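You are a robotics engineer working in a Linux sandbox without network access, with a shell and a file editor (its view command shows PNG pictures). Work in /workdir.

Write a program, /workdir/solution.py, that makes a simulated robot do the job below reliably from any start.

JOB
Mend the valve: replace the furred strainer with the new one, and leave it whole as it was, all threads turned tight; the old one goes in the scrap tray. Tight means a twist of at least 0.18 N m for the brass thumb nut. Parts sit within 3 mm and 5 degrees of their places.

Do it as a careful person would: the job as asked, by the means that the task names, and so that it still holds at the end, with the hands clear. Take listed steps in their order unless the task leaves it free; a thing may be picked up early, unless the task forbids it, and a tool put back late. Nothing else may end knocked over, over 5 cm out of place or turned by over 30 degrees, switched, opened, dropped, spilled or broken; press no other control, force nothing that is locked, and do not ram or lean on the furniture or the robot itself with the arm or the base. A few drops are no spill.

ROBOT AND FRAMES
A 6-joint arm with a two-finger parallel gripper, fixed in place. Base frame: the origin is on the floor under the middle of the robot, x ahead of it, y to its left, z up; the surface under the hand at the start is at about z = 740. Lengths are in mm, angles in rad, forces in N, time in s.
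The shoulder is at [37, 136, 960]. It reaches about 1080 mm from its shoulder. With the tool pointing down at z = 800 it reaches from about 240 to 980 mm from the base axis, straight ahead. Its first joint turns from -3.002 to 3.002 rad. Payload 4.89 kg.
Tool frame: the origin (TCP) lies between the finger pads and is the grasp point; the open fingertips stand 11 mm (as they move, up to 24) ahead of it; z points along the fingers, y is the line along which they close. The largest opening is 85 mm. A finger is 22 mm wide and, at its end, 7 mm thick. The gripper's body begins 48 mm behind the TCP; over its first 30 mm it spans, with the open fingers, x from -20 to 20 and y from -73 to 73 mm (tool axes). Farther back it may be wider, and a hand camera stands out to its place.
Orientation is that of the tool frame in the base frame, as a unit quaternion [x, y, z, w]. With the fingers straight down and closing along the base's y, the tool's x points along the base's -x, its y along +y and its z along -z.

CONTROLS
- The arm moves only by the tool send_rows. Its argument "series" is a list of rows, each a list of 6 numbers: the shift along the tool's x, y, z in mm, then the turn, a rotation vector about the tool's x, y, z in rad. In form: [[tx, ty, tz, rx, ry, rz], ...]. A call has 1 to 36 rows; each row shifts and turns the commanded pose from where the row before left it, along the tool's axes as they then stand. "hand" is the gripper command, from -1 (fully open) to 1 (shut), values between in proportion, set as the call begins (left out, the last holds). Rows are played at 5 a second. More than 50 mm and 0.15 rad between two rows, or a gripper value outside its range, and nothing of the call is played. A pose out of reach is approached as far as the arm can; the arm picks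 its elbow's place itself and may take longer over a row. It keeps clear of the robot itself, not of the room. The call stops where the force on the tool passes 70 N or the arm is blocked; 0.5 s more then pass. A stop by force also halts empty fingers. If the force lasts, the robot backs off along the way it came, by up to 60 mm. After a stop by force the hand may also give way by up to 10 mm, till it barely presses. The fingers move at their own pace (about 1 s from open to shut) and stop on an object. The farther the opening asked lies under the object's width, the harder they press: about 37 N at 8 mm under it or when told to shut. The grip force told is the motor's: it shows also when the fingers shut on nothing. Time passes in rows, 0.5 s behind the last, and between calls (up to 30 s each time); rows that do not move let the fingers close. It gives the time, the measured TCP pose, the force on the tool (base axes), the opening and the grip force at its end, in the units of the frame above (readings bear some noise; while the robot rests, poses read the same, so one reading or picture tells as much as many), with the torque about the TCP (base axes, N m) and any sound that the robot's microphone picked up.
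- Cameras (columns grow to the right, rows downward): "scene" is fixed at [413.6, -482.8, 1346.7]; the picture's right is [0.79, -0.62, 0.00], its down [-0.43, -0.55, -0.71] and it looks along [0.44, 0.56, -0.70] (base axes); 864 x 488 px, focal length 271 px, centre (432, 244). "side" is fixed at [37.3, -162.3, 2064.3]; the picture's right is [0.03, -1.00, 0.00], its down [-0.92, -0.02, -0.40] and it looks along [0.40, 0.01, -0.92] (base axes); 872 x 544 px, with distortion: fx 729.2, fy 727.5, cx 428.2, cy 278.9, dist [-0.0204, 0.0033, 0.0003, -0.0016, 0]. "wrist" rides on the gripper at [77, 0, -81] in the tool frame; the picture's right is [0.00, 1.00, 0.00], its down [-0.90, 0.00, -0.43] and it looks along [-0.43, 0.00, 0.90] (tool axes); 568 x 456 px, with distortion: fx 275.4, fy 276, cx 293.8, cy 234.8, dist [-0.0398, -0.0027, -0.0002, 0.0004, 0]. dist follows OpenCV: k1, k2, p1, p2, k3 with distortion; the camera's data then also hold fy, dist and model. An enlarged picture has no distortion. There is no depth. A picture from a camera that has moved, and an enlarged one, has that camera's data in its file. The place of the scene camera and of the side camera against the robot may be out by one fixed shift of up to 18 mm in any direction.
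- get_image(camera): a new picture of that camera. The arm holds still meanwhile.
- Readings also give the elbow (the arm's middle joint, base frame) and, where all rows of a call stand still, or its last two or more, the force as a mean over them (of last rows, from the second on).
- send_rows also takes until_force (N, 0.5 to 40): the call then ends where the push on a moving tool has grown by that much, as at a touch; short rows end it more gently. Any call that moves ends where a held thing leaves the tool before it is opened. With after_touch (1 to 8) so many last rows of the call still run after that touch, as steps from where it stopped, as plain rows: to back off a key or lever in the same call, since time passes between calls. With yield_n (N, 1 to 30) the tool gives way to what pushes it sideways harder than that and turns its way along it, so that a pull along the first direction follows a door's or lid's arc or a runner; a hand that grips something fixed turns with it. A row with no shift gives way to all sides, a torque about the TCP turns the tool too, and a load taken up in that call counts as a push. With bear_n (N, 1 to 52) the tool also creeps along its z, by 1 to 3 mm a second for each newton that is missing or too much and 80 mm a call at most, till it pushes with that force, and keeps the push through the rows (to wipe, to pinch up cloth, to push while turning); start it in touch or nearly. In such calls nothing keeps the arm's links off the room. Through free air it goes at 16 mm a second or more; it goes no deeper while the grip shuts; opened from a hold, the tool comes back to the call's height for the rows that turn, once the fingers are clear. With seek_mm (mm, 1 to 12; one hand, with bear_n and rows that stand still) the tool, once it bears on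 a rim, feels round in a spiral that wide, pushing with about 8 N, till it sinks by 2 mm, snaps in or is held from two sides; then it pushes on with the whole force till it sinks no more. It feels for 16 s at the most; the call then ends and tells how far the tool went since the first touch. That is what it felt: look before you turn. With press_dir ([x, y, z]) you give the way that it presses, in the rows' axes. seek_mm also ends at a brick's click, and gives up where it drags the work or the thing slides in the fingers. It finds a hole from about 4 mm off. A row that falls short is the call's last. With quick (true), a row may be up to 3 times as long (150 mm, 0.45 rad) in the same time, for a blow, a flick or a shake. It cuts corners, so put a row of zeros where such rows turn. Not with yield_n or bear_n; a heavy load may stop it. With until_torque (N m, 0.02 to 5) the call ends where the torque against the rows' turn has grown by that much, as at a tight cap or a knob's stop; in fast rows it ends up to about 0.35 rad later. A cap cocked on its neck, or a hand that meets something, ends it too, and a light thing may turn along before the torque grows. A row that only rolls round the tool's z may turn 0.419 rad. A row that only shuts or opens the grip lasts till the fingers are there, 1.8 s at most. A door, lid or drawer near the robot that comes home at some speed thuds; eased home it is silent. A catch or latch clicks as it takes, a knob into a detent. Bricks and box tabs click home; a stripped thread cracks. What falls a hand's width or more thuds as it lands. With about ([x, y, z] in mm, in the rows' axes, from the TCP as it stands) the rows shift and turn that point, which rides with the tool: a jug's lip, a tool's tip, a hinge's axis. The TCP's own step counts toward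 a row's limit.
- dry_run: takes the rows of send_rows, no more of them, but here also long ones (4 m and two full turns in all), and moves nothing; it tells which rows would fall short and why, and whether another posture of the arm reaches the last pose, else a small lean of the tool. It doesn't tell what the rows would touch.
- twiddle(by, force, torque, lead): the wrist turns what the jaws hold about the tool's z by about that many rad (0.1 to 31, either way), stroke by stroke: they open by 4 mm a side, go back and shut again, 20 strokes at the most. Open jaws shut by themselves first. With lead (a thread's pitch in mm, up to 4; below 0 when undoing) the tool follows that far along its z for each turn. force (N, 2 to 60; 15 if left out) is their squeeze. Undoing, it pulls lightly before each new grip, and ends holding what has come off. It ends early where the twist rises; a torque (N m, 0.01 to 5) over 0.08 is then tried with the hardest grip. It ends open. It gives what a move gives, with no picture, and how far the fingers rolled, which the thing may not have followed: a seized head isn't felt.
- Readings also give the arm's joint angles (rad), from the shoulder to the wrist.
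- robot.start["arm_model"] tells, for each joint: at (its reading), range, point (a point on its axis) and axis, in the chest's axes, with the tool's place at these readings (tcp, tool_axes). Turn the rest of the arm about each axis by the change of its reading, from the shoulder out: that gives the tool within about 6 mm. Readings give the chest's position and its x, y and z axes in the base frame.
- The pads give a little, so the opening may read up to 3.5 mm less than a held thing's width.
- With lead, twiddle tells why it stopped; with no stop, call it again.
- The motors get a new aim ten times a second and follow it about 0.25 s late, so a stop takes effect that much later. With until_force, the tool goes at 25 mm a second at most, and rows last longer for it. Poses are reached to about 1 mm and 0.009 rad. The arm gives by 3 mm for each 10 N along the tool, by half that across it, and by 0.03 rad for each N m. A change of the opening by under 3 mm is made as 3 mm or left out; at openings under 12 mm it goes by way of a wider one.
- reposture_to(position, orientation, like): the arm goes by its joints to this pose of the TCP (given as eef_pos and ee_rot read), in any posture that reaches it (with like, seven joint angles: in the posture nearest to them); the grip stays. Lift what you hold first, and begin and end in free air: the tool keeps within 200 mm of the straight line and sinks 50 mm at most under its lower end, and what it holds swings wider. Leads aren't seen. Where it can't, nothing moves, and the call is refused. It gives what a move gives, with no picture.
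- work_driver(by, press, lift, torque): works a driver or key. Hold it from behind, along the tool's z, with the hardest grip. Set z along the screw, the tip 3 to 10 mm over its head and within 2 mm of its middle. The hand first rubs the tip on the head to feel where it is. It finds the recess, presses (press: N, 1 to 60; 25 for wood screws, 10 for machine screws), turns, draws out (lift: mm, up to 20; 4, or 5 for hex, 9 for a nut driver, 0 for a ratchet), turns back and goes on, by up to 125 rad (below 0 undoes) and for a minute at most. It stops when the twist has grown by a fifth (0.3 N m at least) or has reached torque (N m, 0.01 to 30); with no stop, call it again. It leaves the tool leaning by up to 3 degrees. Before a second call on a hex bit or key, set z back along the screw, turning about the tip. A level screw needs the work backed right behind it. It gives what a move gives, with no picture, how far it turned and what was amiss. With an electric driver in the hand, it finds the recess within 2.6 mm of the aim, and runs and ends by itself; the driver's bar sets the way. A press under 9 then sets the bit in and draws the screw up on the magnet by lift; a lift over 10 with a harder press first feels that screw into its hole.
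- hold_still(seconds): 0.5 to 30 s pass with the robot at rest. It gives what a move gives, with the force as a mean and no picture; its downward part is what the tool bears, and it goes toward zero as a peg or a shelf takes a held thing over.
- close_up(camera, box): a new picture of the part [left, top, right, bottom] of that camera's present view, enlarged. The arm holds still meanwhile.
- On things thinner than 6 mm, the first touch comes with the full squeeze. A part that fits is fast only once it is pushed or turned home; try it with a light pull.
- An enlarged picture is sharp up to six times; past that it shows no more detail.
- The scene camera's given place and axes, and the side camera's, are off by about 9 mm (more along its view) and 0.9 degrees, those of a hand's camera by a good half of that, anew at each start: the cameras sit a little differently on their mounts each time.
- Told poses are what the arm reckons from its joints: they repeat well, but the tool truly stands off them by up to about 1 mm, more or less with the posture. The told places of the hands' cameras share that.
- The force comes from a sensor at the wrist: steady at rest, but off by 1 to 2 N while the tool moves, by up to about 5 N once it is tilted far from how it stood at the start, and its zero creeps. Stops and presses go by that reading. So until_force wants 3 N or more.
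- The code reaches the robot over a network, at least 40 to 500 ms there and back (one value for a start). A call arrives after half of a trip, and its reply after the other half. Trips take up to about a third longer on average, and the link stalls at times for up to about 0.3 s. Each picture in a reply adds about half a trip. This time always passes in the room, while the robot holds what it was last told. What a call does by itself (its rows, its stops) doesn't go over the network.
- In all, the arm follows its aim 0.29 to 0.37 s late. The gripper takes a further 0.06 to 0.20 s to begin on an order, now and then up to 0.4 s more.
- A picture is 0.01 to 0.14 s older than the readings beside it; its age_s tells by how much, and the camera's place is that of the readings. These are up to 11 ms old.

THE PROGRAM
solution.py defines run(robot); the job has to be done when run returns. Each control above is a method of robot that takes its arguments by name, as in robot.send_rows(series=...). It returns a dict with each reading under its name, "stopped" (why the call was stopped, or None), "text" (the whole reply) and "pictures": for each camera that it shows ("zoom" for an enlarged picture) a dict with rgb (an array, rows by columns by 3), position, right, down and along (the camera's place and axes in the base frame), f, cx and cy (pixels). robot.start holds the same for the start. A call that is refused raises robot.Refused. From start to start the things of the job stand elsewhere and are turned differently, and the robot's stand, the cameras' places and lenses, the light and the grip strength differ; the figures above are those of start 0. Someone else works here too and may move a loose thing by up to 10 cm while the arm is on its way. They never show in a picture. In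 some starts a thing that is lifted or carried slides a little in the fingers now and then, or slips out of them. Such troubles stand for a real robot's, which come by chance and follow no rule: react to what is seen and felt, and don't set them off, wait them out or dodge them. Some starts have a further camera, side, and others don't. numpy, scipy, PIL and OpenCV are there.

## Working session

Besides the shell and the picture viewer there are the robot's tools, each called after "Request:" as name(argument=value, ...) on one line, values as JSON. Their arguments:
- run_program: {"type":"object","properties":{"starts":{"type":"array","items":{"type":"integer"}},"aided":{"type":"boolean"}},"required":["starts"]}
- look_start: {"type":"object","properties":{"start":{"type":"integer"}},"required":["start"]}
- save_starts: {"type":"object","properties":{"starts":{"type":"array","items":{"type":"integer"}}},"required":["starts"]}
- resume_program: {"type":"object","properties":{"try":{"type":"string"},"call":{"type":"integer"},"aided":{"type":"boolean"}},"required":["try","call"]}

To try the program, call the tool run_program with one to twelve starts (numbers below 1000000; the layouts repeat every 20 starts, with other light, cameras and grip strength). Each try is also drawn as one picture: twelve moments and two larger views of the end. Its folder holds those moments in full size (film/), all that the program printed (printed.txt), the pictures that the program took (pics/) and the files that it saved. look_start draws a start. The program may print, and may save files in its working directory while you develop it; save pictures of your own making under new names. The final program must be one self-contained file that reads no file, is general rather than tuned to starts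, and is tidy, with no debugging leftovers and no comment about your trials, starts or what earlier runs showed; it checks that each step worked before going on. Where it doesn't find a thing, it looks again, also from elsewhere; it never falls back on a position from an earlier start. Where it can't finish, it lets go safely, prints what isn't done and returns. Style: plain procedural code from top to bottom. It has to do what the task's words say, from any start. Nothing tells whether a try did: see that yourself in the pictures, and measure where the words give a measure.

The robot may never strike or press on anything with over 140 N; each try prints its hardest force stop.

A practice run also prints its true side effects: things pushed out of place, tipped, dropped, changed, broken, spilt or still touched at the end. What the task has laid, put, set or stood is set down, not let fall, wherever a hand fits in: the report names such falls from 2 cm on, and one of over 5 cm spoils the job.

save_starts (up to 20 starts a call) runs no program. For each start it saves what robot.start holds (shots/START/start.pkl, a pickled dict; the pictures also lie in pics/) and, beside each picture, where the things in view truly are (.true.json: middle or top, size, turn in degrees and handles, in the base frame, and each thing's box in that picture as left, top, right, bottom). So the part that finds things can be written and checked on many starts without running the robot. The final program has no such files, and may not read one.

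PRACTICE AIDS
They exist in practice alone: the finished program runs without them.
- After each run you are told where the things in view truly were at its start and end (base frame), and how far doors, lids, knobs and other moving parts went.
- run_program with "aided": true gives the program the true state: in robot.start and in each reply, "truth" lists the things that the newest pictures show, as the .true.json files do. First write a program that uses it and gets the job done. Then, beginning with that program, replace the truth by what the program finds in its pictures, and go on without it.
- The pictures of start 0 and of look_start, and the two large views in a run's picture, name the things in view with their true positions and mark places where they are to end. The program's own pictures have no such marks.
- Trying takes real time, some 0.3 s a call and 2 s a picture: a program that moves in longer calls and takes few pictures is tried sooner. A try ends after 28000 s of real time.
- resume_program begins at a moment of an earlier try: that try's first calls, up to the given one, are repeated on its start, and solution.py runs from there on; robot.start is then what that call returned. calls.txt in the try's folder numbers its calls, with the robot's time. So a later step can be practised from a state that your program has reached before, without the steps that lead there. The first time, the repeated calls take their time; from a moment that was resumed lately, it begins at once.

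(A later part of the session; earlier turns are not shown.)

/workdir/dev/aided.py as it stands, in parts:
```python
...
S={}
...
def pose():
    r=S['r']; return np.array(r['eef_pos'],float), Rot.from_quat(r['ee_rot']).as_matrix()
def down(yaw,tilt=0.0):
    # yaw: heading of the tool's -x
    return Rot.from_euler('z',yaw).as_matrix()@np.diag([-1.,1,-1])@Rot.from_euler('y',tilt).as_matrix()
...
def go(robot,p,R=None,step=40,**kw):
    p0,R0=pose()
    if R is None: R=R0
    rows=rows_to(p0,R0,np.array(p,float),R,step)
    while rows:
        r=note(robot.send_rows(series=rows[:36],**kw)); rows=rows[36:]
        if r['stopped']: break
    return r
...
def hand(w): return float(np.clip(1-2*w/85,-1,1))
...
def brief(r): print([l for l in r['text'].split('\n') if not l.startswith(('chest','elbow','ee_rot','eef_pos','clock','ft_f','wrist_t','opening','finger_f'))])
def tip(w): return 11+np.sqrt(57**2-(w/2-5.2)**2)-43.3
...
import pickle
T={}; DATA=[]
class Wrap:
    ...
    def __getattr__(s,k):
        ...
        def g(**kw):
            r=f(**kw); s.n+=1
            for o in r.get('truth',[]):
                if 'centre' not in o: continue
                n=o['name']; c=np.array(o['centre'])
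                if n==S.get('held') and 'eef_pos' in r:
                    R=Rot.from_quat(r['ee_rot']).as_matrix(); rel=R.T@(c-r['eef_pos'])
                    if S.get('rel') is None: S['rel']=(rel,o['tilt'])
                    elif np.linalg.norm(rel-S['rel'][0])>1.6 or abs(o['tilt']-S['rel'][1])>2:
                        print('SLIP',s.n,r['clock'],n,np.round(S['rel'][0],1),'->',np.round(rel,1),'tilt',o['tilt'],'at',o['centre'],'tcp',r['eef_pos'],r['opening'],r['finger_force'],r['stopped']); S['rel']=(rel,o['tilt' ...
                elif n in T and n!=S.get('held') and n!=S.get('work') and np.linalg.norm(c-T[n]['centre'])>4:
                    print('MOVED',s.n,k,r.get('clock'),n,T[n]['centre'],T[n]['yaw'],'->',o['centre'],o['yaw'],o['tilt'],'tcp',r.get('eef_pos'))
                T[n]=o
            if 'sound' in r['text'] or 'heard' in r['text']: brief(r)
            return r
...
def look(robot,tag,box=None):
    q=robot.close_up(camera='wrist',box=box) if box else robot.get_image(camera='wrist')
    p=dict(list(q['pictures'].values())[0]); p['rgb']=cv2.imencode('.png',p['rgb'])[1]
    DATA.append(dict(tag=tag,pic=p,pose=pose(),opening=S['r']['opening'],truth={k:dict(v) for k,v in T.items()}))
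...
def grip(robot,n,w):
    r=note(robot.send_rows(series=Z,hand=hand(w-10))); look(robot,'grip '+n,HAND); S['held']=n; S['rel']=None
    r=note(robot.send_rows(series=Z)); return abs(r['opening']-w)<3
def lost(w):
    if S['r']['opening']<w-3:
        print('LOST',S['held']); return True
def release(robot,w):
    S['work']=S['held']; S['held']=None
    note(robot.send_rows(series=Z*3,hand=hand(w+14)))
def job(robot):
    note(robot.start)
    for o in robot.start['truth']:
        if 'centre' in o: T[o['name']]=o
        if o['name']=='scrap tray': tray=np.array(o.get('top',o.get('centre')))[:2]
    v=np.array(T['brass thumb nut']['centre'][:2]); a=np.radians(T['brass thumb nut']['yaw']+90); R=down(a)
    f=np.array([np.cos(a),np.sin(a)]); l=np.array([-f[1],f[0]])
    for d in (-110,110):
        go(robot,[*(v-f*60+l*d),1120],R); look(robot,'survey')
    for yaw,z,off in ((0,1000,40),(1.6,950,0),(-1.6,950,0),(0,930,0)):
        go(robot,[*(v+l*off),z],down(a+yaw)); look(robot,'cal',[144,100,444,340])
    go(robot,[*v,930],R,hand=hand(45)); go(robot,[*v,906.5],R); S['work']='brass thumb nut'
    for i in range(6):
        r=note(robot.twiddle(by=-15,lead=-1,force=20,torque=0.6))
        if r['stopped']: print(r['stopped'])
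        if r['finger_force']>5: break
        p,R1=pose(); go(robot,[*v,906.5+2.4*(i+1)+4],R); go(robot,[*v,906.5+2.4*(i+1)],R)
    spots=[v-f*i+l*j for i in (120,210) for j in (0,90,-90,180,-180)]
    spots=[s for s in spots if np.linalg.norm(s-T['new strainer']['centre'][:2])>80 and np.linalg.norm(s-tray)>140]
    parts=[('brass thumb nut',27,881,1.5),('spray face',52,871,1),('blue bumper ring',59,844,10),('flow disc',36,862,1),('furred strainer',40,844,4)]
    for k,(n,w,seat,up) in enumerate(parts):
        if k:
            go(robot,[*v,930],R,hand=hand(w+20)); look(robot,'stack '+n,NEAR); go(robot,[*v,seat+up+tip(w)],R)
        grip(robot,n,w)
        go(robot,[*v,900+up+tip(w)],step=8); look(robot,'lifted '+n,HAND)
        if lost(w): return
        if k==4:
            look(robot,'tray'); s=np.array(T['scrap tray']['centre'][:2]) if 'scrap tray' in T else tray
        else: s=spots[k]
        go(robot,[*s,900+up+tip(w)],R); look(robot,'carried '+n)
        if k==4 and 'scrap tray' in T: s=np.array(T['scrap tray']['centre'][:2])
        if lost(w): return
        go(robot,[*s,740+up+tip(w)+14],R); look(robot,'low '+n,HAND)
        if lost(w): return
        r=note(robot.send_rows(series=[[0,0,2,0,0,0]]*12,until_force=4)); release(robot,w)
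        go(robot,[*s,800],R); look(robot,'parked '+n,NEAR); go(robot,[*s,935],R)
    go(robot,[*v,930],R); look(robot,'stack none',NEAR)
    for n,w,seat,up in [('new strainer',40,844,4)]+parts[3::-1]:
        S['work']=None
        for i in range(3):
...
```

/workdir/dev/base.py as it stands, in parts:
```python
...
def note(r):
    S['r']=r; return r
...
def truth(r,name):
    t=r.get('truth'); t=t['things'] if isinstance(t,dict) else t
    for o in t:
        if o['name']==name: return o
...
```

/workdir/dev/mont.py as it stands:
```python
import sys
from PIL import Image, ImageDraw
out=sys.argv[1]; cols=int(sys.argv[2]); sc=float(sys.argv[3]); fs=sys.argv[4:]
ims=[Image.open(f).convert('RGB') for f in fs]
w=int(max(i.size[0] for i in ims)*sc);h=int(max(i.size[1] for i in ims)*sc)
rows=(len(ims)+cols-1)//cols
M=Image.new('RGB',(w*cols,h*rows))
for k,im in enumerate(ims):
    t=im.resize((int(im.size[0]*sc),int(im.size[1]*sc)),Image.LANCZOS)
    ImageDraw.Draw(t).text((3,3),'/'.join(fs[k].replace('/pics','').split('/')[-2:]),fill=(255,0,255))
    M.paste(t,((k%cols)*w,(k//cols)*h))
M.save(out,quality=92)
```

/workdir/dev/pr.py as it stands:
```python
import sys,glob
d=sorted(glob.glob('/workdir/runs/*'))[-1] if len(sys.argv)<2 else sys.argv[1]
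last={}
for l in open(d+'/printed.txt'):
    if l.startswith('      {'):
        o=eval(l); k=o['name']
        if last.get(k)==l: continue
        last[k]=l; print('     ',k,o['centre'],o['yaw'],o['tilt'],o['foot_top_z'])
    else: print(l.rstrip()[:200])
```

```bash
cd /workdir; python3 dev/pr.py | head -24
```

```text
roll 30.5 [658.9, -40.0, 907.3] [-3.2, -0.5, 0.8] -0.01 26.9 30.7  [659.0, -40.0, 889.0] 139.0 0 882.0 []
roll 44.9 [658.8, -39.5, 907.1] [-2.0, 2.5, -0.4] -0.02 26.0 30.8  [659.0, -40.0, 890.0] 8.0 0 882.0 []
roll 59.3 [659.1, -40.2, 908.1] [-1.0, -3.7, -0.8] 0.0 26.9 31.1  [659.0, -40.0, 891.0] -123.0 0 883.0 []
roll 73.7 [659.0, -40.2, 909.0] [1.5, -2.9, -1.1] -0.02 26.4 30.8  [659.0, -40.0, 891.0] 106.0 0 884.0 []
roll 88.3 [659.0, -40.4, 910.1] [-2.3, -3.0, -0.5] -0.01 26.4 30.1  [659.0, -40.0, 892.0] -24.0 0 884.0 []
roll 103.6 [658.8, -39.5, 910.1] [-1.0, 2.7, 0.5] -0.01 26.9 30.5  [659.0, -40.0, 892.0] -155.0 0 885.0 []
roll 118.3 [659.1, -40.1, 911.1] [-1.6, -3.6, -2.1] -0.01 26.4 30.8  [659.0, -40.0, 893.0] 74.0 0 886.0 []
roll 133.3 [659.1, -40.3, 912.0] [1.4, -2.4, -0.4] -0.03 26.4 30.3  [659.0, -40.0, 894.0] -57.0 0 886.0 []
  pull 134.8 [659.2, -40.3, 912.0] [0.4, -0.6, -0.4] 0.0 26.4 30.7 stopped in row 4: the force on the tool  [659.0, -40.0, 894.0] -57.0 0 886.0 []
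roll 149.6 [659.1, -40.5, 912.4] [-4.1, -2.0, -0.5] 0.01 26.9 31.0  [659.0, -40.0, 894.0] 173.0 0 887.0 []
  pull 151.0 [659.0, -40.5, 912.4] [-1.0, -0.3, 0.6] 0.03 26.9 30.7 stopped in row 4: the force on the tool  [659.0, -40.0, 894.0] 173.0 0 887.0 []
roll 165.5 [659.4, -39.9, 913.6] [-0.6, -0.5, -0.5] 0.02 26.0 30.8  [659.0, -40.0, 896.0] 42.0 0 888.0 []
  pull 167.3 [659.4, -40.1, 923.8] [-0.3, -0.1, -0.9] 0.0 26.0 30.8  [660.0, -40.0, 906.0] 42.0 0 899.0 []
hov 174.9 [660.0, -39.2, 920.7] [0.1, 0.1, -0.1] 0.03 26.0 30.8  [660.0, -39.0, 903.0] 41.0 1 895.0 []
down 177.4 [659.0, -39.9, 912.5] [-1.1, -0.1, 0.8] 0.04 26.0 30.9 stopped in row 9: the force on the tool  [659.0, -40.0, 895.0] 41.0 0 887.0 []
roll 183.0 [659.0, -39.6, 912.1] [-2.6, -1.6, -1.7] 0.06 26.0 31.0  [659.0, -40.0, 894.0] 172.0 0 887.0 []
  pull 184.4 [659.0, -39.6, 912.1] [-0.7, -0.3, -0.1] 0.05 26.0 31.0 stopped in row 3: the force on the tool  [659.0, -40.0, 894.0] 172.0 0 887.0 []
roll 201.3 [659.3, -39.0, 911.5] [-1.5, 2.7, 0.6] 0.05 26.9 30.8  [659.0, -40.0, 893.0] -57.0 0 886.0 []
roll 219.2 [659.0, -39.6, 910.6] [-0.9, -0.2, 0.4] 0.04 26.4 30.8  [659.0, -40.0, 893.0] 76.0 0 885.0 []
roll 236.9 [659.0, -39.5, 910.3] [-2.7, -1.6, 1.0] 0.06 26.4 31.4  [659.0, -40.0, 892.0] -153.0 0 885.0 []
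roll 253.8 [659.2, -38.9, 909.4] [-1.5, 3.0, 0.4] 0.03 26.9 30.9  [659.0, -40.0, 891.0] -23.0 0 884.0 []
roll 270.9 [659.2, -39.4, 908.8] [2.7, 1.9, 0.2] 0.06 26.0 30.2  [659.0, -40.0, 891.0] 108.0 0 883.0 []
roll 288.0 [659.1, -39.5, 908.0] [-3.5, -1.2, 1.1] 0.05 26.9 30.7  [659.0, -40.0, 890.0] -121.0 0 883.0 []
roll 305.0 [658.9, -39.8, 907.7] [0.0, -0.1, 0.6] 0.01 26.9 30.9  [659.0, -40.0, 890.0] 10.0 0 882.0 []
```

```bash
cd /workdir; tail -18 runs/013_start4/calls.txt | tr '\n' ';'; cat dev/base.py > solution.py; cat >> solution.py <<'EOF'
def run(robot):
    note(robot.start)
    robot.get_image(camera='wrist')
    def rep(tag,r):
        o=truth(r,'brass thumb nut'); print(tag,r['clock'],r['eef_pos'][2],r['joint angles'][6],r['ft_force'],r['wrist_torque'][2],r['opening'],r['finger_force'],(r['stopped'] or '')[:60],o['yaw'],o['foot_top_z'][0],truth(r,'spray face')['yaw'],[l for l in r['text'].split('\n') if 'heard' in l])
    for tq in (0.2,0.25,0.3,0.4,0.5,0.7,1.0):
        r=note(robot.twiddle(by=3,lead=1,force=20,torque=tq)); rep('tw%.2f'%tq,r)
    r=note(robot.send_rows(series=Z,hand=1))
    for i in range(10):
        r=note(robot.send_rows(series=[[0,0,0,0,0,-0.015]]*2+Z*2)); rep('undo',r)
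EOF
```

```text
136 339.7 s send_rows;137 340.9 s send_rows;138 343.9 s send_rows;139 345.3 s send_rows;140 346.7 s send_rows;141 348.1 s send_rows;142 349.6 s send_rows;143 350.9 s send_rows;144 352.4 s send_rows;145 353.8 s send_rows;146 355.1 s send_rows;147 356.5 s send_rows;148 357.9 s send_rows;149 360.2 s send_rows;150 361.6 s send_rows;151 363.0 s send_rows;152 364.4 s send_rows;153 365.8 s send_rows;
```

Request:
resume_program(try="013_start4", call=138, aided=true)

```text
start 4: the program ran to its end; ended at 473 s after 19 calls; force stops 0; side effects: valve face is still touched; valve nut is still touched; picture: runs/014_start4/film.png
truly, at the start (base frame, mm): new strainer middle [688.0, 110.0, 749.0], turned -171.0 degrees; blue bumper ring middle [659.0, -40.0, 858.0], turned -90.0 degrees; spray face middle [659.0, -40.0, 876.0], turned -90.0 degrees; brass thumb nut middle [659.0, -40.0, 889.0], turned -90.0 degrees; scrap tray top [685.0, -222.0, 744.0], turned -111.0 degrees
truly, at the end (base frame, mm): new strainer middle [688.0, 110.0, 749.0], turned -171.0 degrees; blue bumper ring middle [659.0, -40.0, 857.0], turned -89.0 degrees; spray face middle [659.0, -40.0, 876.0], turned -90.0 degrees; brass thumb nut middle [659.0, -40.0, 889.0], turned -35.0 degrees; scrap tray top [685.0, -222.0, 744.0], turned -111.0 degrees; scrap tray middle [685.0, -222.0, 752.0], turned -111.0 degrees; leaflet middle [914.0, -171.0, 873.0], turned -101.0 degrees
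tw0.20 357.6 906.7 -1.464 [-0.1, 0.0, 0.8] 0.02 39.3 0.1 the twist at the wrist rose to the torque asked for -7.0 881.0 -90.0 []
tw0.25 370.1 906.8 -1.333 [0.3, -0.3, 0.2] 0.02 39.3 0.1 the twist at the wrist rose to the torque asked for -15.0 881.0 -90.0 []
tw0.30 382.9 906.6 -1.059 [-0.4, 0.0, 0.0] 0.02 39.3 0.0 the twist at the wrist rose to the torque asked for -32.0 881.0 -90.0 []
tw0.40 395.8 906.4 -0.864 [-0.2, 0.2, 0.2] 0.04 39.3 0.1 the twist at the wrist rose to the torque asked for -41.0 881.0 -91.0 []
tw0.50 406.0 905.3 2.136 [0.4, 0.0, 0.3] 0.04 39.6 0.2  -43.0 881.0 -91.0 []
tw0.70 431.4 905.6 1.988 [-0.1, -0.1, 0.5] 0.01 39.6 0.0  -44.0 881.0 -92.0 []
tw1.00 455.6 905.4 1.843 [0.2, 0.3, 0.0] 0.03 40.0 0.1  -45.0 881.0 -92.0 []
undo 458.6 905.5 1.819 [0.9, -0.8, -0.1] -0.12 26.0 31.1  -45.0 881.0 -92.0 []
undo 460.2 905.5 1.787 [1.1, -0.5, 0.0] -0.14 26.0 30.6  -45.0 881.0 -92.0 []
undo 461.8 905.5 1.763 [0.1, 0.2, 0.0] -0.15 26.0 31.0  -44.0 881.0 -92.0 []
undo 463.4 905.4 1.733 [1.8, -0.4, -0.1] -0.19 26.0 30.8  -43.0 881.0 -91.0 []
undo 465.0 905.4 1.698 [-1.3, 0.6, 0.5] -0.2 26.4 30.4  -42.0 881.0 -91.0 []
undo 466.6 905.4 1.67 [-1.5, 0.5, 1.0] -0.2 26.4 31.1  -41.0 881.0 -91.0 []
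undo 468.2 905.4 1.644 [0.3, 0.3, -0.2] -0.12 26.4 30.9  -40.0 881.0 -91.0 []
undo 469.8 905.4 1.613 [-0.7, 0.3, 1.0] -0.29 26.4 30.7  -38.0 881.0 -90.0 []
undo 471.4 905.4 1.585 [-0.6, 0.0, 0.7] -0.31 26.4 30.5  -37.0 881.0 -90.0 []
undo 473.0 905.4 1.553 [0.9, 0.0, 0.1] -0.27 26.4 31.1  -35.0 881.0 -90.0 []
```

```bash
cd /workdir; python3 dev/pr.py | head -8
```

```text
tw0.20 357.6 906.7 -1.464 [-0.1, 0.0, 0.8] 0.02 39.3 0.1 the twist at the wrist rose to the torque asked for -7.0 881.0 -90.0 []
tw0.25 370.1 906.8 -1.333 [0.3, -0.3, 0.2] 0.02 39.3 0.1 the twist at the wrist rose to the torque asked for -15.0 881.0 -90.0 []
tw0.30 382.9 906.6 -1.059 [-0.4, 0.0, 0.0] 0.02 39.3 0.0 the twist at the wrist rose to the torque asked for -32.0 881.0 -90.0 []
tw0.40 395.8 906.4 -0.864 [-0.2, 0.2, 0.2] 0.04 39.3 0.1 the twist at the wrist rose to the torque asked for -41.0 881.0 -91.0 []
tw0.50 406.0 905.3 2.136 [0.4, 0.0, 0.3] 0.04 39.6 0.2  -43.0 881.0 -91.0 []
tw0.70 431.4 905.6 1.988 [-0.1, -0.1, 0.5] 0.01 39.6 0.0  -44.0 881.0 -92.0 []
tw1.00 455.6 905.4 1.843 [0.2, 0.3, 0.0] 0.03 40.0 0.1  -45.0 881.0 -92.0 []
undo 458.6 905.5 1.819 [0.9, -0.8, -0.1] -0.12 26.0 31.1  -45.0 881.0 -92.0 []
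```

```bash
cd /workdir; cat > dev/data.py <<'EOF'
import pickle,cv2,numpy as np,glob
def load(d):
    D=pickle.load(open(f'/workdir/runs/{d}/data.pkl','rb'))
    for e in D: e['pic']['rgb']=cv2.imdecode(e['pic']['rgb'],1); e['run']=d
    return D
def mont(ims,cols,out='/workdir/v/a.jpg',w=None,labels=None):
    w=w or max(i.shape[1] for i in ims); ims=[cv2.resize(i,(w,int(i.shape[0]*w/i.shape[1])),interpolation=cv2.INTER_AREA) for i in ims]
    h=max(i.shape[0] for i in ims); rows=(len(ims)+cols-1)//cols
    M=np.zeros((h*rows,w*cols,3),'uint8')
    for k,i in enumerate(ims):
        if i.ndim==2: i=np.dstack([i]*3)
        i=i.copy()
        if labels: cv2.putText(i,labels[k],(3,12),0,0.42,(255,0,255))
        M[k//cols*h:k//cols*h+i.shape[0],k%cols*w:k%cols*w+w]=i
    cv2.imwrite(out,M[...,::-1],[cv2.IMWRITE_JPEG_QUALITY,92])
EOF
cd dev; python3 - <<'EOF'
from data import *
ims=[];L=[]
for s in (0,1,2,4,7):
    D=load(f'009_start{s}')
    for e in (D[0],D[1],D[3],[e for e in D if e['tag']=='over flow disc'][0]): ims.append(e['pic']['rgb']); L.append(f"{s} {e['tag']}")
mont(ims,4,w=440,labels=L)
EOF
```

```text
(no output)
```

View /workdir/v/a.jpg

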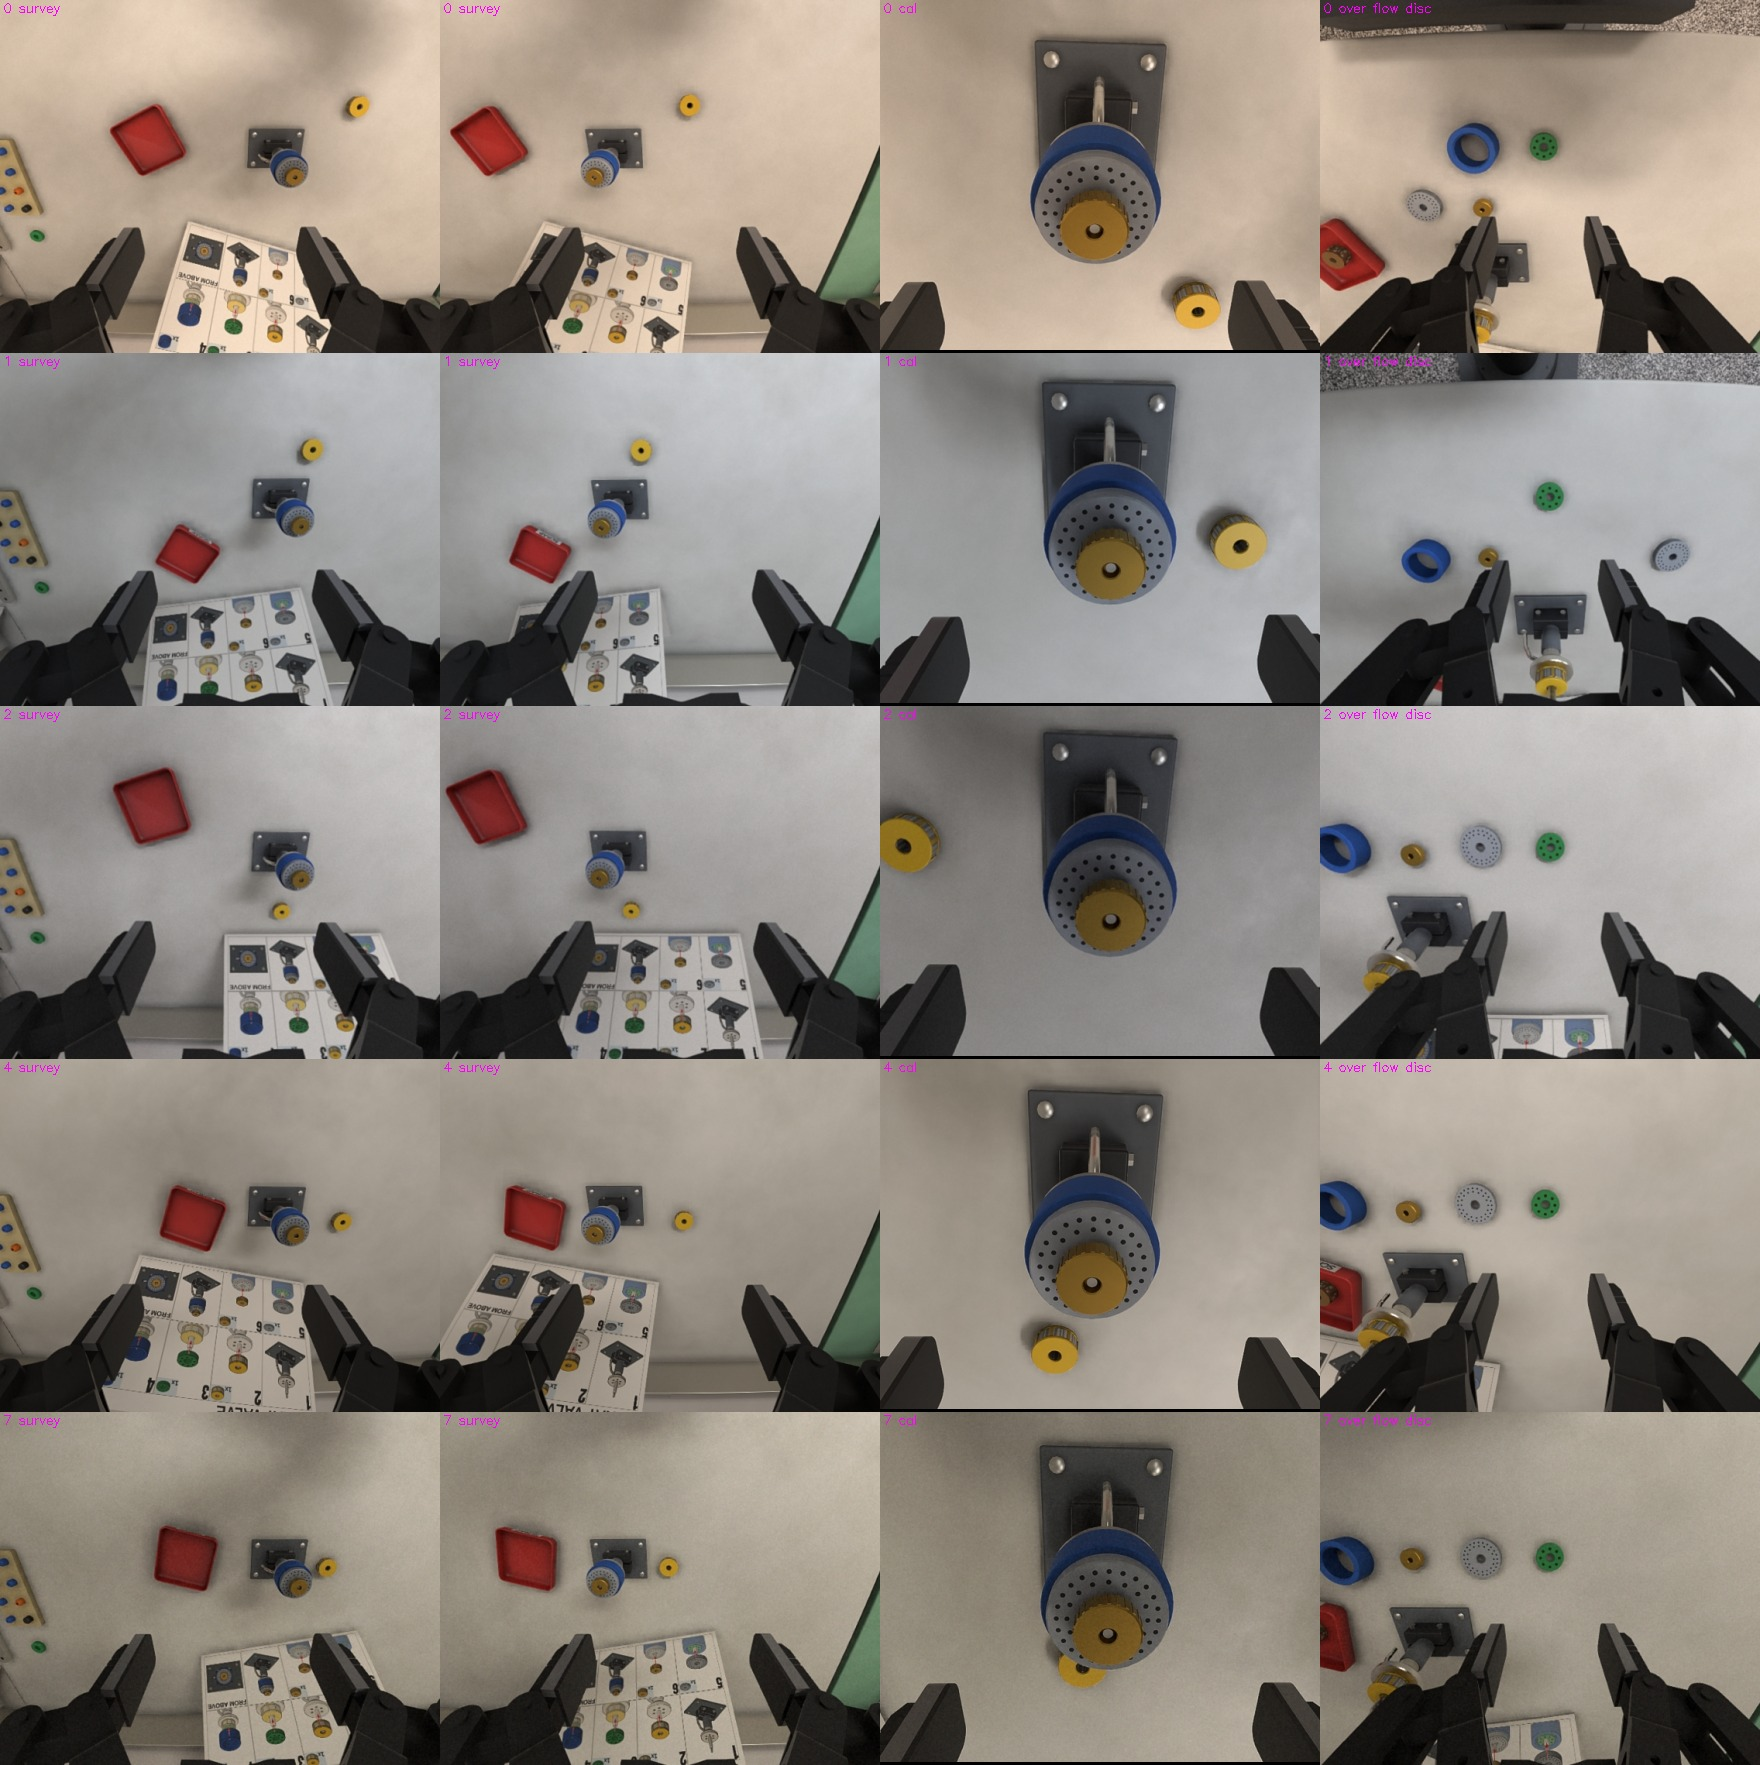

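```bash
cd /workdir; python3 - <<'EOF'
s=open('dev/aided.py').read()
s=s.replace("if 'centre' not in o: continue","if 'centre' not in o or o['name'] not in NAMES: continue")
s=s.replace("T={}; DATA=[]","T={}; DATA=[]; NAMES=('new strainer','furred strainer','flow disc','blue bumper ring','spray face','brass thumb nut','scrap tray','leaflet')")
s=s.replace("if 'sound' in r['text'] or 'heard' in r['text']: brief(r)","if 'heard' in r['text']: print([l for l in r['text'].split('\\n') if 'heard' in l])")
head=s[:s.index('def job(robot)')]; tail=s[s.index('def run(robot)'):]
open('dev/aided_head.py','w').write(head)
job='''
def job(robot):
    note(robot.start)
    for o in robot.start['truth']:
        if 'centre' in o: T[o['name']]=o
    v=np.array(T['brass thumb nut']['centre'][:2]); a=np.radians(T['brass thumb nut']['yaw']+90); R=down(a)
    f=np.array([np.cos(a),np.sin(a)]); l=np.array([-f[1],f[0]])
    n='new strainer'; w=40; up=4
    spots=[v-f*100+l*130,v-f*130]
    for k in range(8):
        S['work']=None
        for i in range(3):
            s=np.array(T[n]['centre'][:2]); p,_=pose(); go(robot,[p[0],p[1],935],R)
            go(robot,[*s,935],R,hand=hand(w+16))
            if k==0: look(robot,'over '+n)
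            if np.linalg.norm(s-T[n]['centre'][:2])>3: continue
            go(robot,[*s,810],R)
            if np.linalg.norm(s-T[n]['centre'][:2])>3: continue
            go(robot,[*s,740+up+tip(w)],R)
            if grip(robot,n,w): break
            print('MISSED',n); release(robot,w)
        go(robot,[*s,930],R,step=20)
        if lost(w): S['held']=None; note(robot.hold_still(seconds=2)); print(k,T[n]); continue
        s=spots[k%2]
        go(robot,[*s,930],R)
        if lost(w): S['held']=None; note(robot.hold_still(seconds=2)); print(k,T[n]); continue
        go(robot,[*s,740+up+tip(w)+14],R)
        if lost(w): S['held']=None; note(robot.hold_still(seconds=2)); print(k,T[n]); continue
        look(robot,'low '+n,HAND)
        r=note(robot.send_rows(series=[[0,0,2,0,0,0]]*12,until_force=4)); release(robot,w)
    print('force',r['finger_force']); go(robot,[*s,900])
'''
open('solution.py','w').write(head+job+tail)
EOF
```

```text
(no output)
```

Request:
run_program(starts=[5,8,9,11,12,14,16,17,18,21,24,25], aided=true)

```text
start 5: the program ran to its end; ended at 183 s after 111 calls; force stops 0; side effects: none; picture: runs/015_start5/film.png
truly, at the start (base frame, mm): new strainer middle [568.0, 179.0, 749.0], turned 135.0 degrees; blue bumper ring middle [659.0, 10.0, 858.0], turned -90.0 degrees; spray face middle [659.0, 10.0, 876.0], turned -90.0 degrees; brass thumb nut middle [659.0, 10.0, 889.0], turned -90.0 degrees; scrap tray top [667.0, -193.0, 744.0], turned -61.0 degrees
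truly, at the end (base frame, mm): new strainer middle [528.0, 9.0, 749.0], turned 135.0 degrees; blue bumper ring middle [659.0, 10.0, 858.0], turned -90.0 degrees; spray face middle [659.0, 10.0, 876.0], turned -90.0 degrees; brass thumb nut middle [659.0, 10.0, 889.0], turned -90.0 degrees; scrap tray top [667.0, -193.0, 744.0], turned -61.0 degrees; scrap tray middle [667.0, -193.0, 752.0], turned -61.0 degrees; leaflet middle [953.0, 118.0, 873.0], turned -102.0 degrees
MOVED 30 send_rows 50.1 new strainer [529.0, 10.0, 749.0] 135.0 -> [539.0, -43.0, 749.0] 135.0 0 tcp [529.0, 9.5, 809.9]
MOVED 31 send_rows 51.9 new strainer [539.0, -43.0, 749.0] 135.0 -> [547.0, -81.0, 749.0] 135.0 0 tcp [528.8, 9.3, 934.1]
SLIP 55 89.7 new strainer [ 0.5  0.4 17.8] -> [ 0.  -0.3 13.1] tilt 0 at [529.0, 10.0, 768.0] tcp [529.0, 10.3, 781.1] 38.4 35.3 None
force 35.4

start 8: the program ran to its end; ended at 153 s after 106 calls; force stops 0; side effects: none; picture: runs/015_start8/film.png
truly, at the start (base frame, mm): new strainer middle [692.0, 236.0, 749.0], turned 90.0 degrees; blue bumper ring middle [659.0, 110.0, 858.0], turned -90.0 degrees; spray face middle [659.0, 110.0, 876.0], turned -90.0 degrees; brass thumb nut middle [659.0, 110.0, 889.0], turned -90.0 degrees; scrap tray top [789.0, -116.0, 744.0], turned -90.0 degrees
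truly, at the end (base frame, mm): new strainer middle [529.0, 110.0, 749.0], turned 89.0 degrees; blue bumper ring middle [659.0, 110.0, 858.0], turned -90.0 degrees; spray face middle [659.0, 110.0, 876.0], turned -90.0 degrees; brass thumb nut middle [659.0, 110.0, 889.0], turned -90.0 degrees; scrap tray top [789.0, -116.0, 744.0], turned -90.0 degrees; scrap tray middle [789.0, -116.0, 752.0], turned -90.0 degrees; leaflet middle [930.0, 218.0, 873.0], turned -83.0 degrees
force 38.4

start 9: the program ran to its end; ended at 144 s after 107 calls; force stops 0; side effects: none; picture: runs/015_start9/film.png
truly, at the start (base frame, mm): new strainer middle [720.0, 183.0, 749.0], turned 12.0 degrees; blue bumper ring middle [709.0, 60.0, 858.0], turned -90.0 degrees; spray face middle [709.0, 60.0, 876.0], turned -90.0 degrees; brass thumb nut middle [709.0, 60.0, 889.0], turned -90.0 degrees; scrap tray top [741.0, -207.0, 744.0], turned -79.0 degrees
truly, at the end (base frame, mm): new strainer middle [580.0, 59.0, 749.0], turned 13.0 degrees; blue bumper ring middle [709.0, 60.0, 858.0], turned -90.0 degrees; spray face middle [709.0, 60.0, 876.0], turned -90.0 degrees; brass thumb nut middle [709.0, 60.0, 889.0], turned -90.0 degrees; scrap tray top [741.0, -207.0, 744.0], turned -79.0 degrees; leaflet middle [920.0, 103.0, 873.0], turned -85.0 degrees; scrap tray middle [741.0, -207.0, 752.0], turned -79.0 degrees
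SLIP 9 12.2 new strainer [-0.4 -0.2 18.4] -> [ -1.8   0.7 120.1] tilt 0 at [722.0, 184.0, 749.0] tcp [720.0, 183.1, 869.1] 30.0 0.0 stopped in row 6: the held thing left the tool; the commanded pose is now the measured one
LOST new strainer
0 {'name': 'new strainer', 'centre': [722.0, 184.0, 749.0], 'size': [40.0, 40.0, 18.0], 'yaw': 18.0, 'tilt': 0, 'foot_top_z': [740.0, 758.0]}
SLIP 44 60.3 new strainer [ 0.1 -0.  17.6] -> [ 0.7 -0.  12.3] tilt 0 at [608.0, 188.0, 918.0] tcp [608.7, 188.1, 930.3] 38.9 25.7 None
MOVED 91 send_rows 124.3 new strainer [608.0, 189.0, 749.0] 15.0 -> [584.0, 142.0, 749.0] 13.0 0 tcp [608.3, 187.9, 810.6]
MOVED 92 send_rows 125.7 new strainer [584.0, 142.0, 749.0] 13.0 -> [578.0, 129.0, 749.0] 13.0 0 tcp [607.5, 188.0, 935.3]
force 25.5

start 11: the program ran to its end; ended at 185 s after 111 calls; force stops 0; side effects: none; picture: runs/015_start11/film.png
truly, at the start (base frame, mm): new strainer middle [555.0, 261.0, 749.0], turned 134.0 degrees; blue bumper ring middle [609.0, 60.0, 858.0], turned -90.0 degrees; spray face middle [609.0, 60.0, 876.0], turned -90.0 degrees; brass thumb nut middle [609.0, 60.0, 889.0], turned -90.0 degrees; scrap tray top [668.0, -115.0, 744.0], turned -97.0 degrees
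truly, at the end (base frame, mm): new strainer middle [479.0, 61.0, 749.0], turned 135.0 degrees; blue bumper ring middle [609.0, 60.0, 858.0], turned -90.0 degrees; spray face middle [609.0, 60.0, 876.0], turned -90.0 degrees; brass thumb nut middle [609.0, 60.0, 889.0], turned -90.0 degrees; scrap tray top [668.0, -115.0, 744.0], turned -97.0 degrees; scrap tray middle [668.0, -115.0, 752.0], turned -97.0 degrees
MOVED 56 send_rows 93.2 new strainer [479.0, 60.0, 749.0] 135.0 -> [433.0, 61.0, 749.0] 135.0 0 tcp [479.4, 59.8, 809.5]
MOVED 57 send_rows 95.0 new strainer [433.0, 61.0, 749.0] 135.0 -> [396.0, 62.0, 749.0] 136.0 0 tcp [479.1, 59.8, 935.0]
force 27.3

start 12: the program ran to its end; ended at 153 s after 106 calls; force stops 0; side effects: none; picture: runs/015_start12/film.png
truly, at the start (base frame, mm): new strainer middle [699.0, 250.0, 749.0], turned -18.0 degrees; blue bumper ring middle [609.0, 60.0, 858.0], turned -90.0 degrees; spray face middle [609.0, 60.0, 876.0], turned -90.0 degrees; brass thumb nut middle [609.0, 60.0, 889.0], turned -90.0 degrees; scrap tray top [499.0, -135.0, 744.0], turned -120.0 degrees
truly, at the end (base frame, mm): new strainer middle [479.0, 60.0, 749.0], turned -15.0 degrees; blue bumper ring middle [609.0, 60.0, 858.0], turned -90.0 degrees; spray face middle [609.0, 60.0, 876.0], turned -90.0 degrees; brass thumb nut middle [609.0, 60.0, 889.0], turned -90.0 degrees; scrap tray top [499.0, -135.0, 744.0], turned -120.0 degrees; scrap tray middle [499.0, -135.0, 752.0], turned -120.0 degrees; leaflet middle [885.0, 146.0, 873.0], turned -101.0 degrees
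force 27.5

start 14: the program ran to its end; ended at 158 s after 106 calls; force stops 0; side effects: none; picture: runs/015_start14/film.png
truly, at the start (base frame, mm): new strainer middle [697.0, 123.0, 749.0], turned -34.0 degrees; blue bumper ring middle [659.0, 10.0, 858.0], turned -90.0 degrees; spray face middle [659.0, 10.0, 876.0], turned -90.0 degrees; brass thumb nut middle [659.0, 10.0, 889.0], turned -90.0 degrees; scrap tray top [733.0, -159.0, 744.0], turned -68.0 degrees
truly, at the end (base frame, mm): new strainer middle [530.0, 10.0, 749.0], turned -45.0 degrees; blue bumper ring middle [659.0, 10.0, 858.0], turned -90.0 degrees; spray face middle [659.0, 10.0, 876.0], turned -90.0 degrees; brass thumb nut middle [659.0, 10.0, 889.0], turned -90.0 degrees; scrap tray top [733.0, -159.0, 744.0], turned -68.0 degrees; scrap tray middle [733.0, -159.0, 752.0], turned -68.0 degrees
SLIP 62 91.5 new strainer [-0.3  0.5 18.2] -> [-0.8  0.6 14.7] tilt 0 at [560.0, 141.0, 914.0] tcp [559.3, 140.4, 928.7] 38.2 40.8 None
SLIP 76 113.3 new strainer [-0.1  0.4 18.2] -> [-0.4 -0.4 16.7] tilt 0 at [529.0, 10.0, 764.0] tcp [528.7, 10.4, 780.7] 38.2 34.1 None
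SLIP 89 132.7 new strainer [-0.3  0.6 17.9] -> [-0.3 -0.2 15.5] tilt 0 at [559.0, 140.0, 765.0] tcp [558.7, 140.1, 780.5] 38.2 33.2 None
force 33.9

start 16: the program ran to its end; ended at 145 s after 106 calls; force stops 0; side effects: none; picture: runs/015_start16/film.png
truly, at the start (base frame, mm): new strainer middle [559.0, 55.0, 749.0], turned -116.0 degrees; blue bumper ring middle [659.0, 10.0, 858.0], turned -90.0 degrees; spray face middle [659.0, 10.0, 876.0], turned -90.0 degrees; brass thumb nut middle [659.0, 10.0, 889.0], turned -90.0 degrees; scrap tray top [625.0, -224.0, 744.0], turned -92.0 degrees
truly, at the end (base frame, mm): new strainer middle [530.0, 9.0, 749.0], turned -114.0 degrees; blue bumper ring middle [659.0, 10.0, 858.0], turned -90.0 degrees; spray face middle [659.0, 10.0, 876.0], turned -90.0 degrees; brass thumb nut middle [659.0, 10.0, 889.0], turned -90.0 degrees; scrap tray top [625.0, -224.0, 744.0], turned -92.0 degrees; scrap tray middle [625.0, -224.0, 752.0], turned -92.0 degrees; leaflet middle [964.0, 122.0, 873.0], turned -71.0 degrees
force 30.5

start 17: the program ran to its end; ended at 157 s after 106 calls; force stops 0; side effects: none; picture: runs/015_start17/film.png
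truly, at the start (base frame, mm): new strainer middle [630.0, 137.0, 749.0], turned -46.0 degrees; blue bumper ring middle [659.0, 10.0, 858.0], turned -90.0 degrees; spray face middle [659.0, 10.0, 876.0], turned -90.0 degrees; brass thumb nut middle [659.0, 10.0, 889.0], turned -90.0 degrees; scrap tray top [542.0, -230.0, 744.0], turned -121.0 degrees; scrap tray middle [542.0, -230.0, 752.0], turned -121.0 degrees
truly, at the end (base frame, mm): new strainer middle [529.0, 10.0, 749.0], turned -45.0 degrees; blue bumper ring middle [659.0, 10.0, 858.0], turned -90.0 degrees; spray face middle [659.0, 10.0, 876.0], turned -90.0 degrees; brass thumb nut middle [659.0, 10.0, 889.0], turned -90.0 degrees; scrap tray top [542.0, -230.0, 744.0], turned -121.0 degrees; scrap tray middle [542.0, -230.0, 752.0], turned -121.0 degrees; leaflet middle [905.0, 68.0, 873.0], turned -82.0 degrees
force 30.6

start 18: the program ran to its end; ended at 179 s after 100 calls; force stops 0; side effects: none; picture: runs/015_start18/film.png
truly, at the start (base frame, mm): new strainer middle [507.0, 188.0, 749.0], turned 65.0 degrees; blue bumper ring middle [609.0, 60.0, 858.0], turned -90.0 degrees; spray face middle [609.0, 60.0, 876.0], turned -90.0 degrees; brass thumb nut middle [609.0, 60.0, 889.0], turned -90.0 degrees; scrap tray top [559.0, -128.0, 744.0], turned -80.0 degrees; scrap tray middle [559.0, -128.0, 752.0], turned -80.0 degrees
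truly, at the end (base frame, mm): new strainer middle [478.0, 60.0, 749.0], turned 75.0 degrees; blue bumper ring middle [609.0, 60.0, 858.0], turned -90.0 degrees; spray face middle [609.0, 60.0, 876.0], turned -90.0 degrees; brass thumb nut middle [609.0, 60.0, 889.0], turned -90.0 degrees; scrap tray top [559.0, -128.0, 744.0], turned -80.0 degrees; scrap tray middle [559.0, -128.0, 752.0], turned -80.0 degrees; leaflet middle [828.0, 125.0, 873.0], turned -95.0 degrees
SLIP 61 107.8 new strainer [-0.4  0.2 17.1] -> [ -0.6  -0.9 101.4] tilt 0 at [479.0, 59.0, 749.0] tcp [478.4, 59.9, 850.4] 29.6 0.0 stopped in row 5: the held thing left the tool; the commanded pose is now the measured one
LOST new strainer
4 {'name': 'new strainer', 'centre': [479.0, 59.0, 749.0], 'size': [40.0, 40.0, 18.0], 'yaw': 74.0, 'tilt': 0, 'foot_top_z': [740.0, 758.0]}
SLIP 85 150.3 new strainer [ 0.1  0.1 17.7] -> [ 7.4  1.4 74. ] tilt 0 at [502.0, 191.0, 749.0] tcp [509.4, 189.5, 823.0] 30.0 0.0 stopped in row 3: the held thing left the tool; the commanded pose is now the measured one
['heard: thud']
LOST new strainer
6 {'name': 'new strainer', 'centre': [502.0, 191.0, 749.0], 'size': [40.0, 40.0, 18.0], 'yaw': 74.0, 'tilt': 0, 'foot_top_z': [740.0, 758.0]}
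force 34.4

start 21: the program ran to its end; ended at 147 s after 102 calls; force stops 0; side effects: none; picture: runs/015_start21/film.png
truly, at the start (base frame, mm): new strainer middle [456.0, 163.0, 749.0], turned -52.0 degrees; blue bumper ring middle [559.0, 110.0, 858.0], turned -90.0 degrees; spray face middle [559.0, 110.0, 876.0], turned -90.0 degrees; brass thumb nut middle [559.0, 110.0, 889.0], turned -90.0 degrees; scrap tray top [694.0, -103.0, 744.0], turned -125.0 degrees; scrap tray middle [694.0, -103.0, 752.0], turned -125.0 degrees
truly, at the end (base frame, mm): new strainer middle [460.0, 241.0, 749.0], turned -45.0 degrees; blue bumper ring middle [559.0, 110.0, 858.0], turned -90.0 degrees; spray face middle [559.0, 110.0, 876.0], turned -90.0 degrees; brass thumb nut middle [559.0, 110.0, 889.0], turned -90.0 degrees; scrap tray top [694.0, -103.0, 744.0], turned -125.0 degrees; scrap tray middle [694.0, -103.0, 752.0], turned -125.0 degrees
SLIP 88 125.4 new strainer [ 0.6  0.4 18.1] -> [ 0.7  0.1 16. ] tilt 0 at [459.0, 241.0, 914.0] tcp [459.7, 240.9, 930.0] 38.4 32.3 None
SLIP 100 143.0 new strainer [-0.8  0.3 18.1] -> [ -0.4   1.  180.7] tilt 0 at [460.0, 241.0, 749.0] tcp [459.2, 240.0, 929.7] 29.7 0.0 stopped in row 9: the held thing left the tool; the commanded pose is now the measured one
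['heard: thud']
LOST new strainer
7 {'name': 'new strainer', 'centre': [460.0, 241.0, 749.0], 'size': [40.0, 40.0, 18.0], 'yaw': -45.0, 'tilt': 0, 'foot_top_z': [740.0, 758.0]}
force 32.6

start 24: the program ran to its end; ended at 175 s after 111 calls; force stops 0; side effects: none; picture: runs/015_start24/film.png
truly, at the start (base frame, mm): new strainer middle [688.0, 110.0, 749.0], turned -171.0 degrees; blue bumper ring middle [659.0, -40.0, 858.0], turned -90.0 degrees; spray face middle [659.0, -40.0, 876.0], turned -90.0 degrees; brass thumb nut middle [659.0, -40.0, 889.0], turned -90.0 degrees; scrap tray top [685.0, -222.0, 744.0], turned -111.0 degrees
truly, at the end (base frame, mm): new strainer middle [528.0, -39.0, 749.0], turned -166.0 degrees; blue bumper ring middle [659.0, -40.0, 858.0], turned -90.0 degrees; spray face middle [659.0, -40.0, 876.0], turned -90.0 degrees; brass thumb nut middle [659.0, -40.0, 889.0], turned -90.0 degrees; scrap tray top [685.0, -222.0, 744.0], turned -111.0 degrees; scrap tray middle [685.0, -222.0, 752.0], turned -111.0 degrees; leaflet middle [914.0, -172.0, 873.0], turned -101.0 degrees
MOVED 43 send_rows 69.0 new strainer [560.0, 90.0, 749.0] -170.0 -> [570.0, 62.0, 749.0] -168.0 0 tcp [559.7, 90.0, 810.3]
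MOVED 44 send_rows 70.7 new strainer [570.0, 62.0, 749.0] -168.0 -> [578.0, 37.0, 749.0] -168.0 0 tcp [560.5, 90.0, 935.4]
force 41.7

start 25: the program ran to its end; ended at 163 s after 111 calls; force stops 0; side effects: none; picture: runs/015_start25/film.png
truly, at the start (base frame, mm): new strainer middle [568.0, 179.0, 749.0], turned 135.0 degrees; blue bumper ring middle [659.0, 10.0, 858.0], turned -90.0 degrees; spray face middle [659.0, 10.0, 876.0], turned -90.0 degrees; brass thumb nut middle [659.0, 10.0, 889.0], turned -90.0 degrees; scrap tray top [667.0, -193.0, 744.0], turned -61.0 degrees
truly, at the end (base frame, mm): new strainer middle [529.0, 10.0, 749.0], turned 135.0 degrees; blue bumper ring middle [659.0, 10.0, 858.0], turned -90.0 degrees; spray face middle [659.0, 10.0, 876.0], turned -90.0 degrees; brass thumb nut middle [659.0, 10.0, 889.0], turned -90.0 degrees; scrap tray top [667.0, -193.0, 744.0], turned -61.0 degrees; scrap tray middle [667.0, -193.0, 752.0], turned -61.0 degrees; leaflet middle [953.0, 118.0, 873.0], turned -102.0 degrees
MOVED 17 send_rows 24.8 new strainer [559.0, 140.0, 749.0] 135.0 -> [582.0, 143.0, 749.0] 134.0 0 tcp [559.4, 140.3, 809.6]
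MOVED 18 send_rows 26.4 new strainer [582.0, 143.0, 749.0] 134.0 -> [637.0, 152.0, 749.0] 133.0 0 tcp [559.0, 140.3, 935.2]
SLIP 81 119.0 new strainer [-0.3  0.4 18. ] -> [-0.5  0.4 14.8] tilt 0 at [529.0, 11.0, 766.0] tcp [528.5, 10.6, 780.8] 38.4 41.6 None
force 32.9
```

```bash
cd /workdir; cat dev/base.py > solution.py; cat >> solution.py <<'EOF'
import pickle
def run(robot):
    note(robot.start)
    cam=robot.get_image(camera='scene')['pictures']['scene']
    c=cam['position']; R=down(0); out=[]
    p=c+cam['along']*330; print(p)
    a=np.arctan2(-cam['along'][1],-cam['along'][0])
    go(robot,[659,10,980],R)
    for (name,w,h,zf,xy) in (('new strainer',40,18,746,(559,55)),('flow disc',36,9,743,(459,160)),('blue bumper ring',59,27,755,(460,50)),('spray face',52,10,743,(461,-60)),('brass thumb nut',27,15,745,(541,-60))):
        go(robot,[*xy,960],R,hand=hand(w+20)); go(robot,[*xy,800],R); go(robot,[*xy,zf+tip(w)],R)
        r=note(robot.send_rows(series=Z,hand=hand(w-10))); off=zf+tip(w)-740-h/2
        go(robot,[*xy,980],R)
        P=np.array([480,250,1200.]); d=c-P; d/=np.linalg.norm(d); a=np.arctan2(d[1],d[0]); el=np.arcsin(d[2])
        for t in (el,np.pi/2+el-0.45):
            Rt=down(a-np.pi,-t)
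            if Rt[:,2]@d<-0.05: Rt=down(a-np.pi,t)
            go(robot,P,down(a-np.pi)); r=go(robot,P,Rt); p,R1=pose()
            m=p+R1[:,2]*off-c; u=cam['cx']+cam['f']*(m@cam['right'])/(m@cam['along']); v=cam['cy']+cam['f']*(m@cam['down'])/(m@cam['along'])
            q=robot.close_up(camera='scene',box=[int(u-50),int(v-30),int(u+50),int(v+30)])
        go(robot,P,down(a-np.pi)); go(robot,[*xy,980],R); go(robot,[*xy,zf+tip(w)+8],R)
        r=note(robot.send_rows(series=[[0,0,2,0,0,0]]*12,until_force=4)); note(robot.send_rows(series=Z*3,hand=hand(w+14))); go(robot,[*xy,960],R)
EOF
```

```text
(no output)
```

Request:
resume_program(try="005_start16", call=133)

```text
start 16: the program ran to its end; ended at 545 s after 87 calls; force stops 0; side effects: none; picture: runs/016_start16/film.png
truly, at the start (base frame, mm): new strainer middle [559.0, 55.0, 749.0], turned -116.0 degrees; blue bumper ring middle [659.0, 10.0, 858.0], turned -90.0 degrees; spray face middle [659.0, 10.0, 876.0], turned -90.0 degrees; brass thumb nut middle [659.0, 10.0, 889.0], turned -90.0 degrees; scrap tray top [625.0, -224.0, 744.0], turned -92.0 degrees
truly, at the end (base frame, mm): new strainer middle [559.0, 55.0, 749.0], turned -115.0 degrees; flow disc middle [459.0, 161.0, 744.0], turned -90.0 degrees; blue bumper ring middle [462.0, 51.0, 754.0], turned -90.0 degrees; spray face middle [462.0, -59.0, 745.0], turned -90.0 degrees; brass thumb nut middle [542.0, -58.0, 747.0], turned 28.0 degrees; furred strainer middle [561.0, 160.0, 749.0], turned -90.0 degrees; scrap tray top [625.0, -224.0, 744.0], turned -92.0 degrees; scrap tray middle [625.0, -224.0, 752.0], turned -92.0 degrees
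[ 515.999  471.1   1323.888]
```

```bash
cd /workdir; d=$(ls -d runs/* | tail -1); cd $d/pics; python3 /workdir/dev/mont.py /workdir/v/a.jpg 4 0.5 $(ls *zoom.png)
```

```text
(no output)
```

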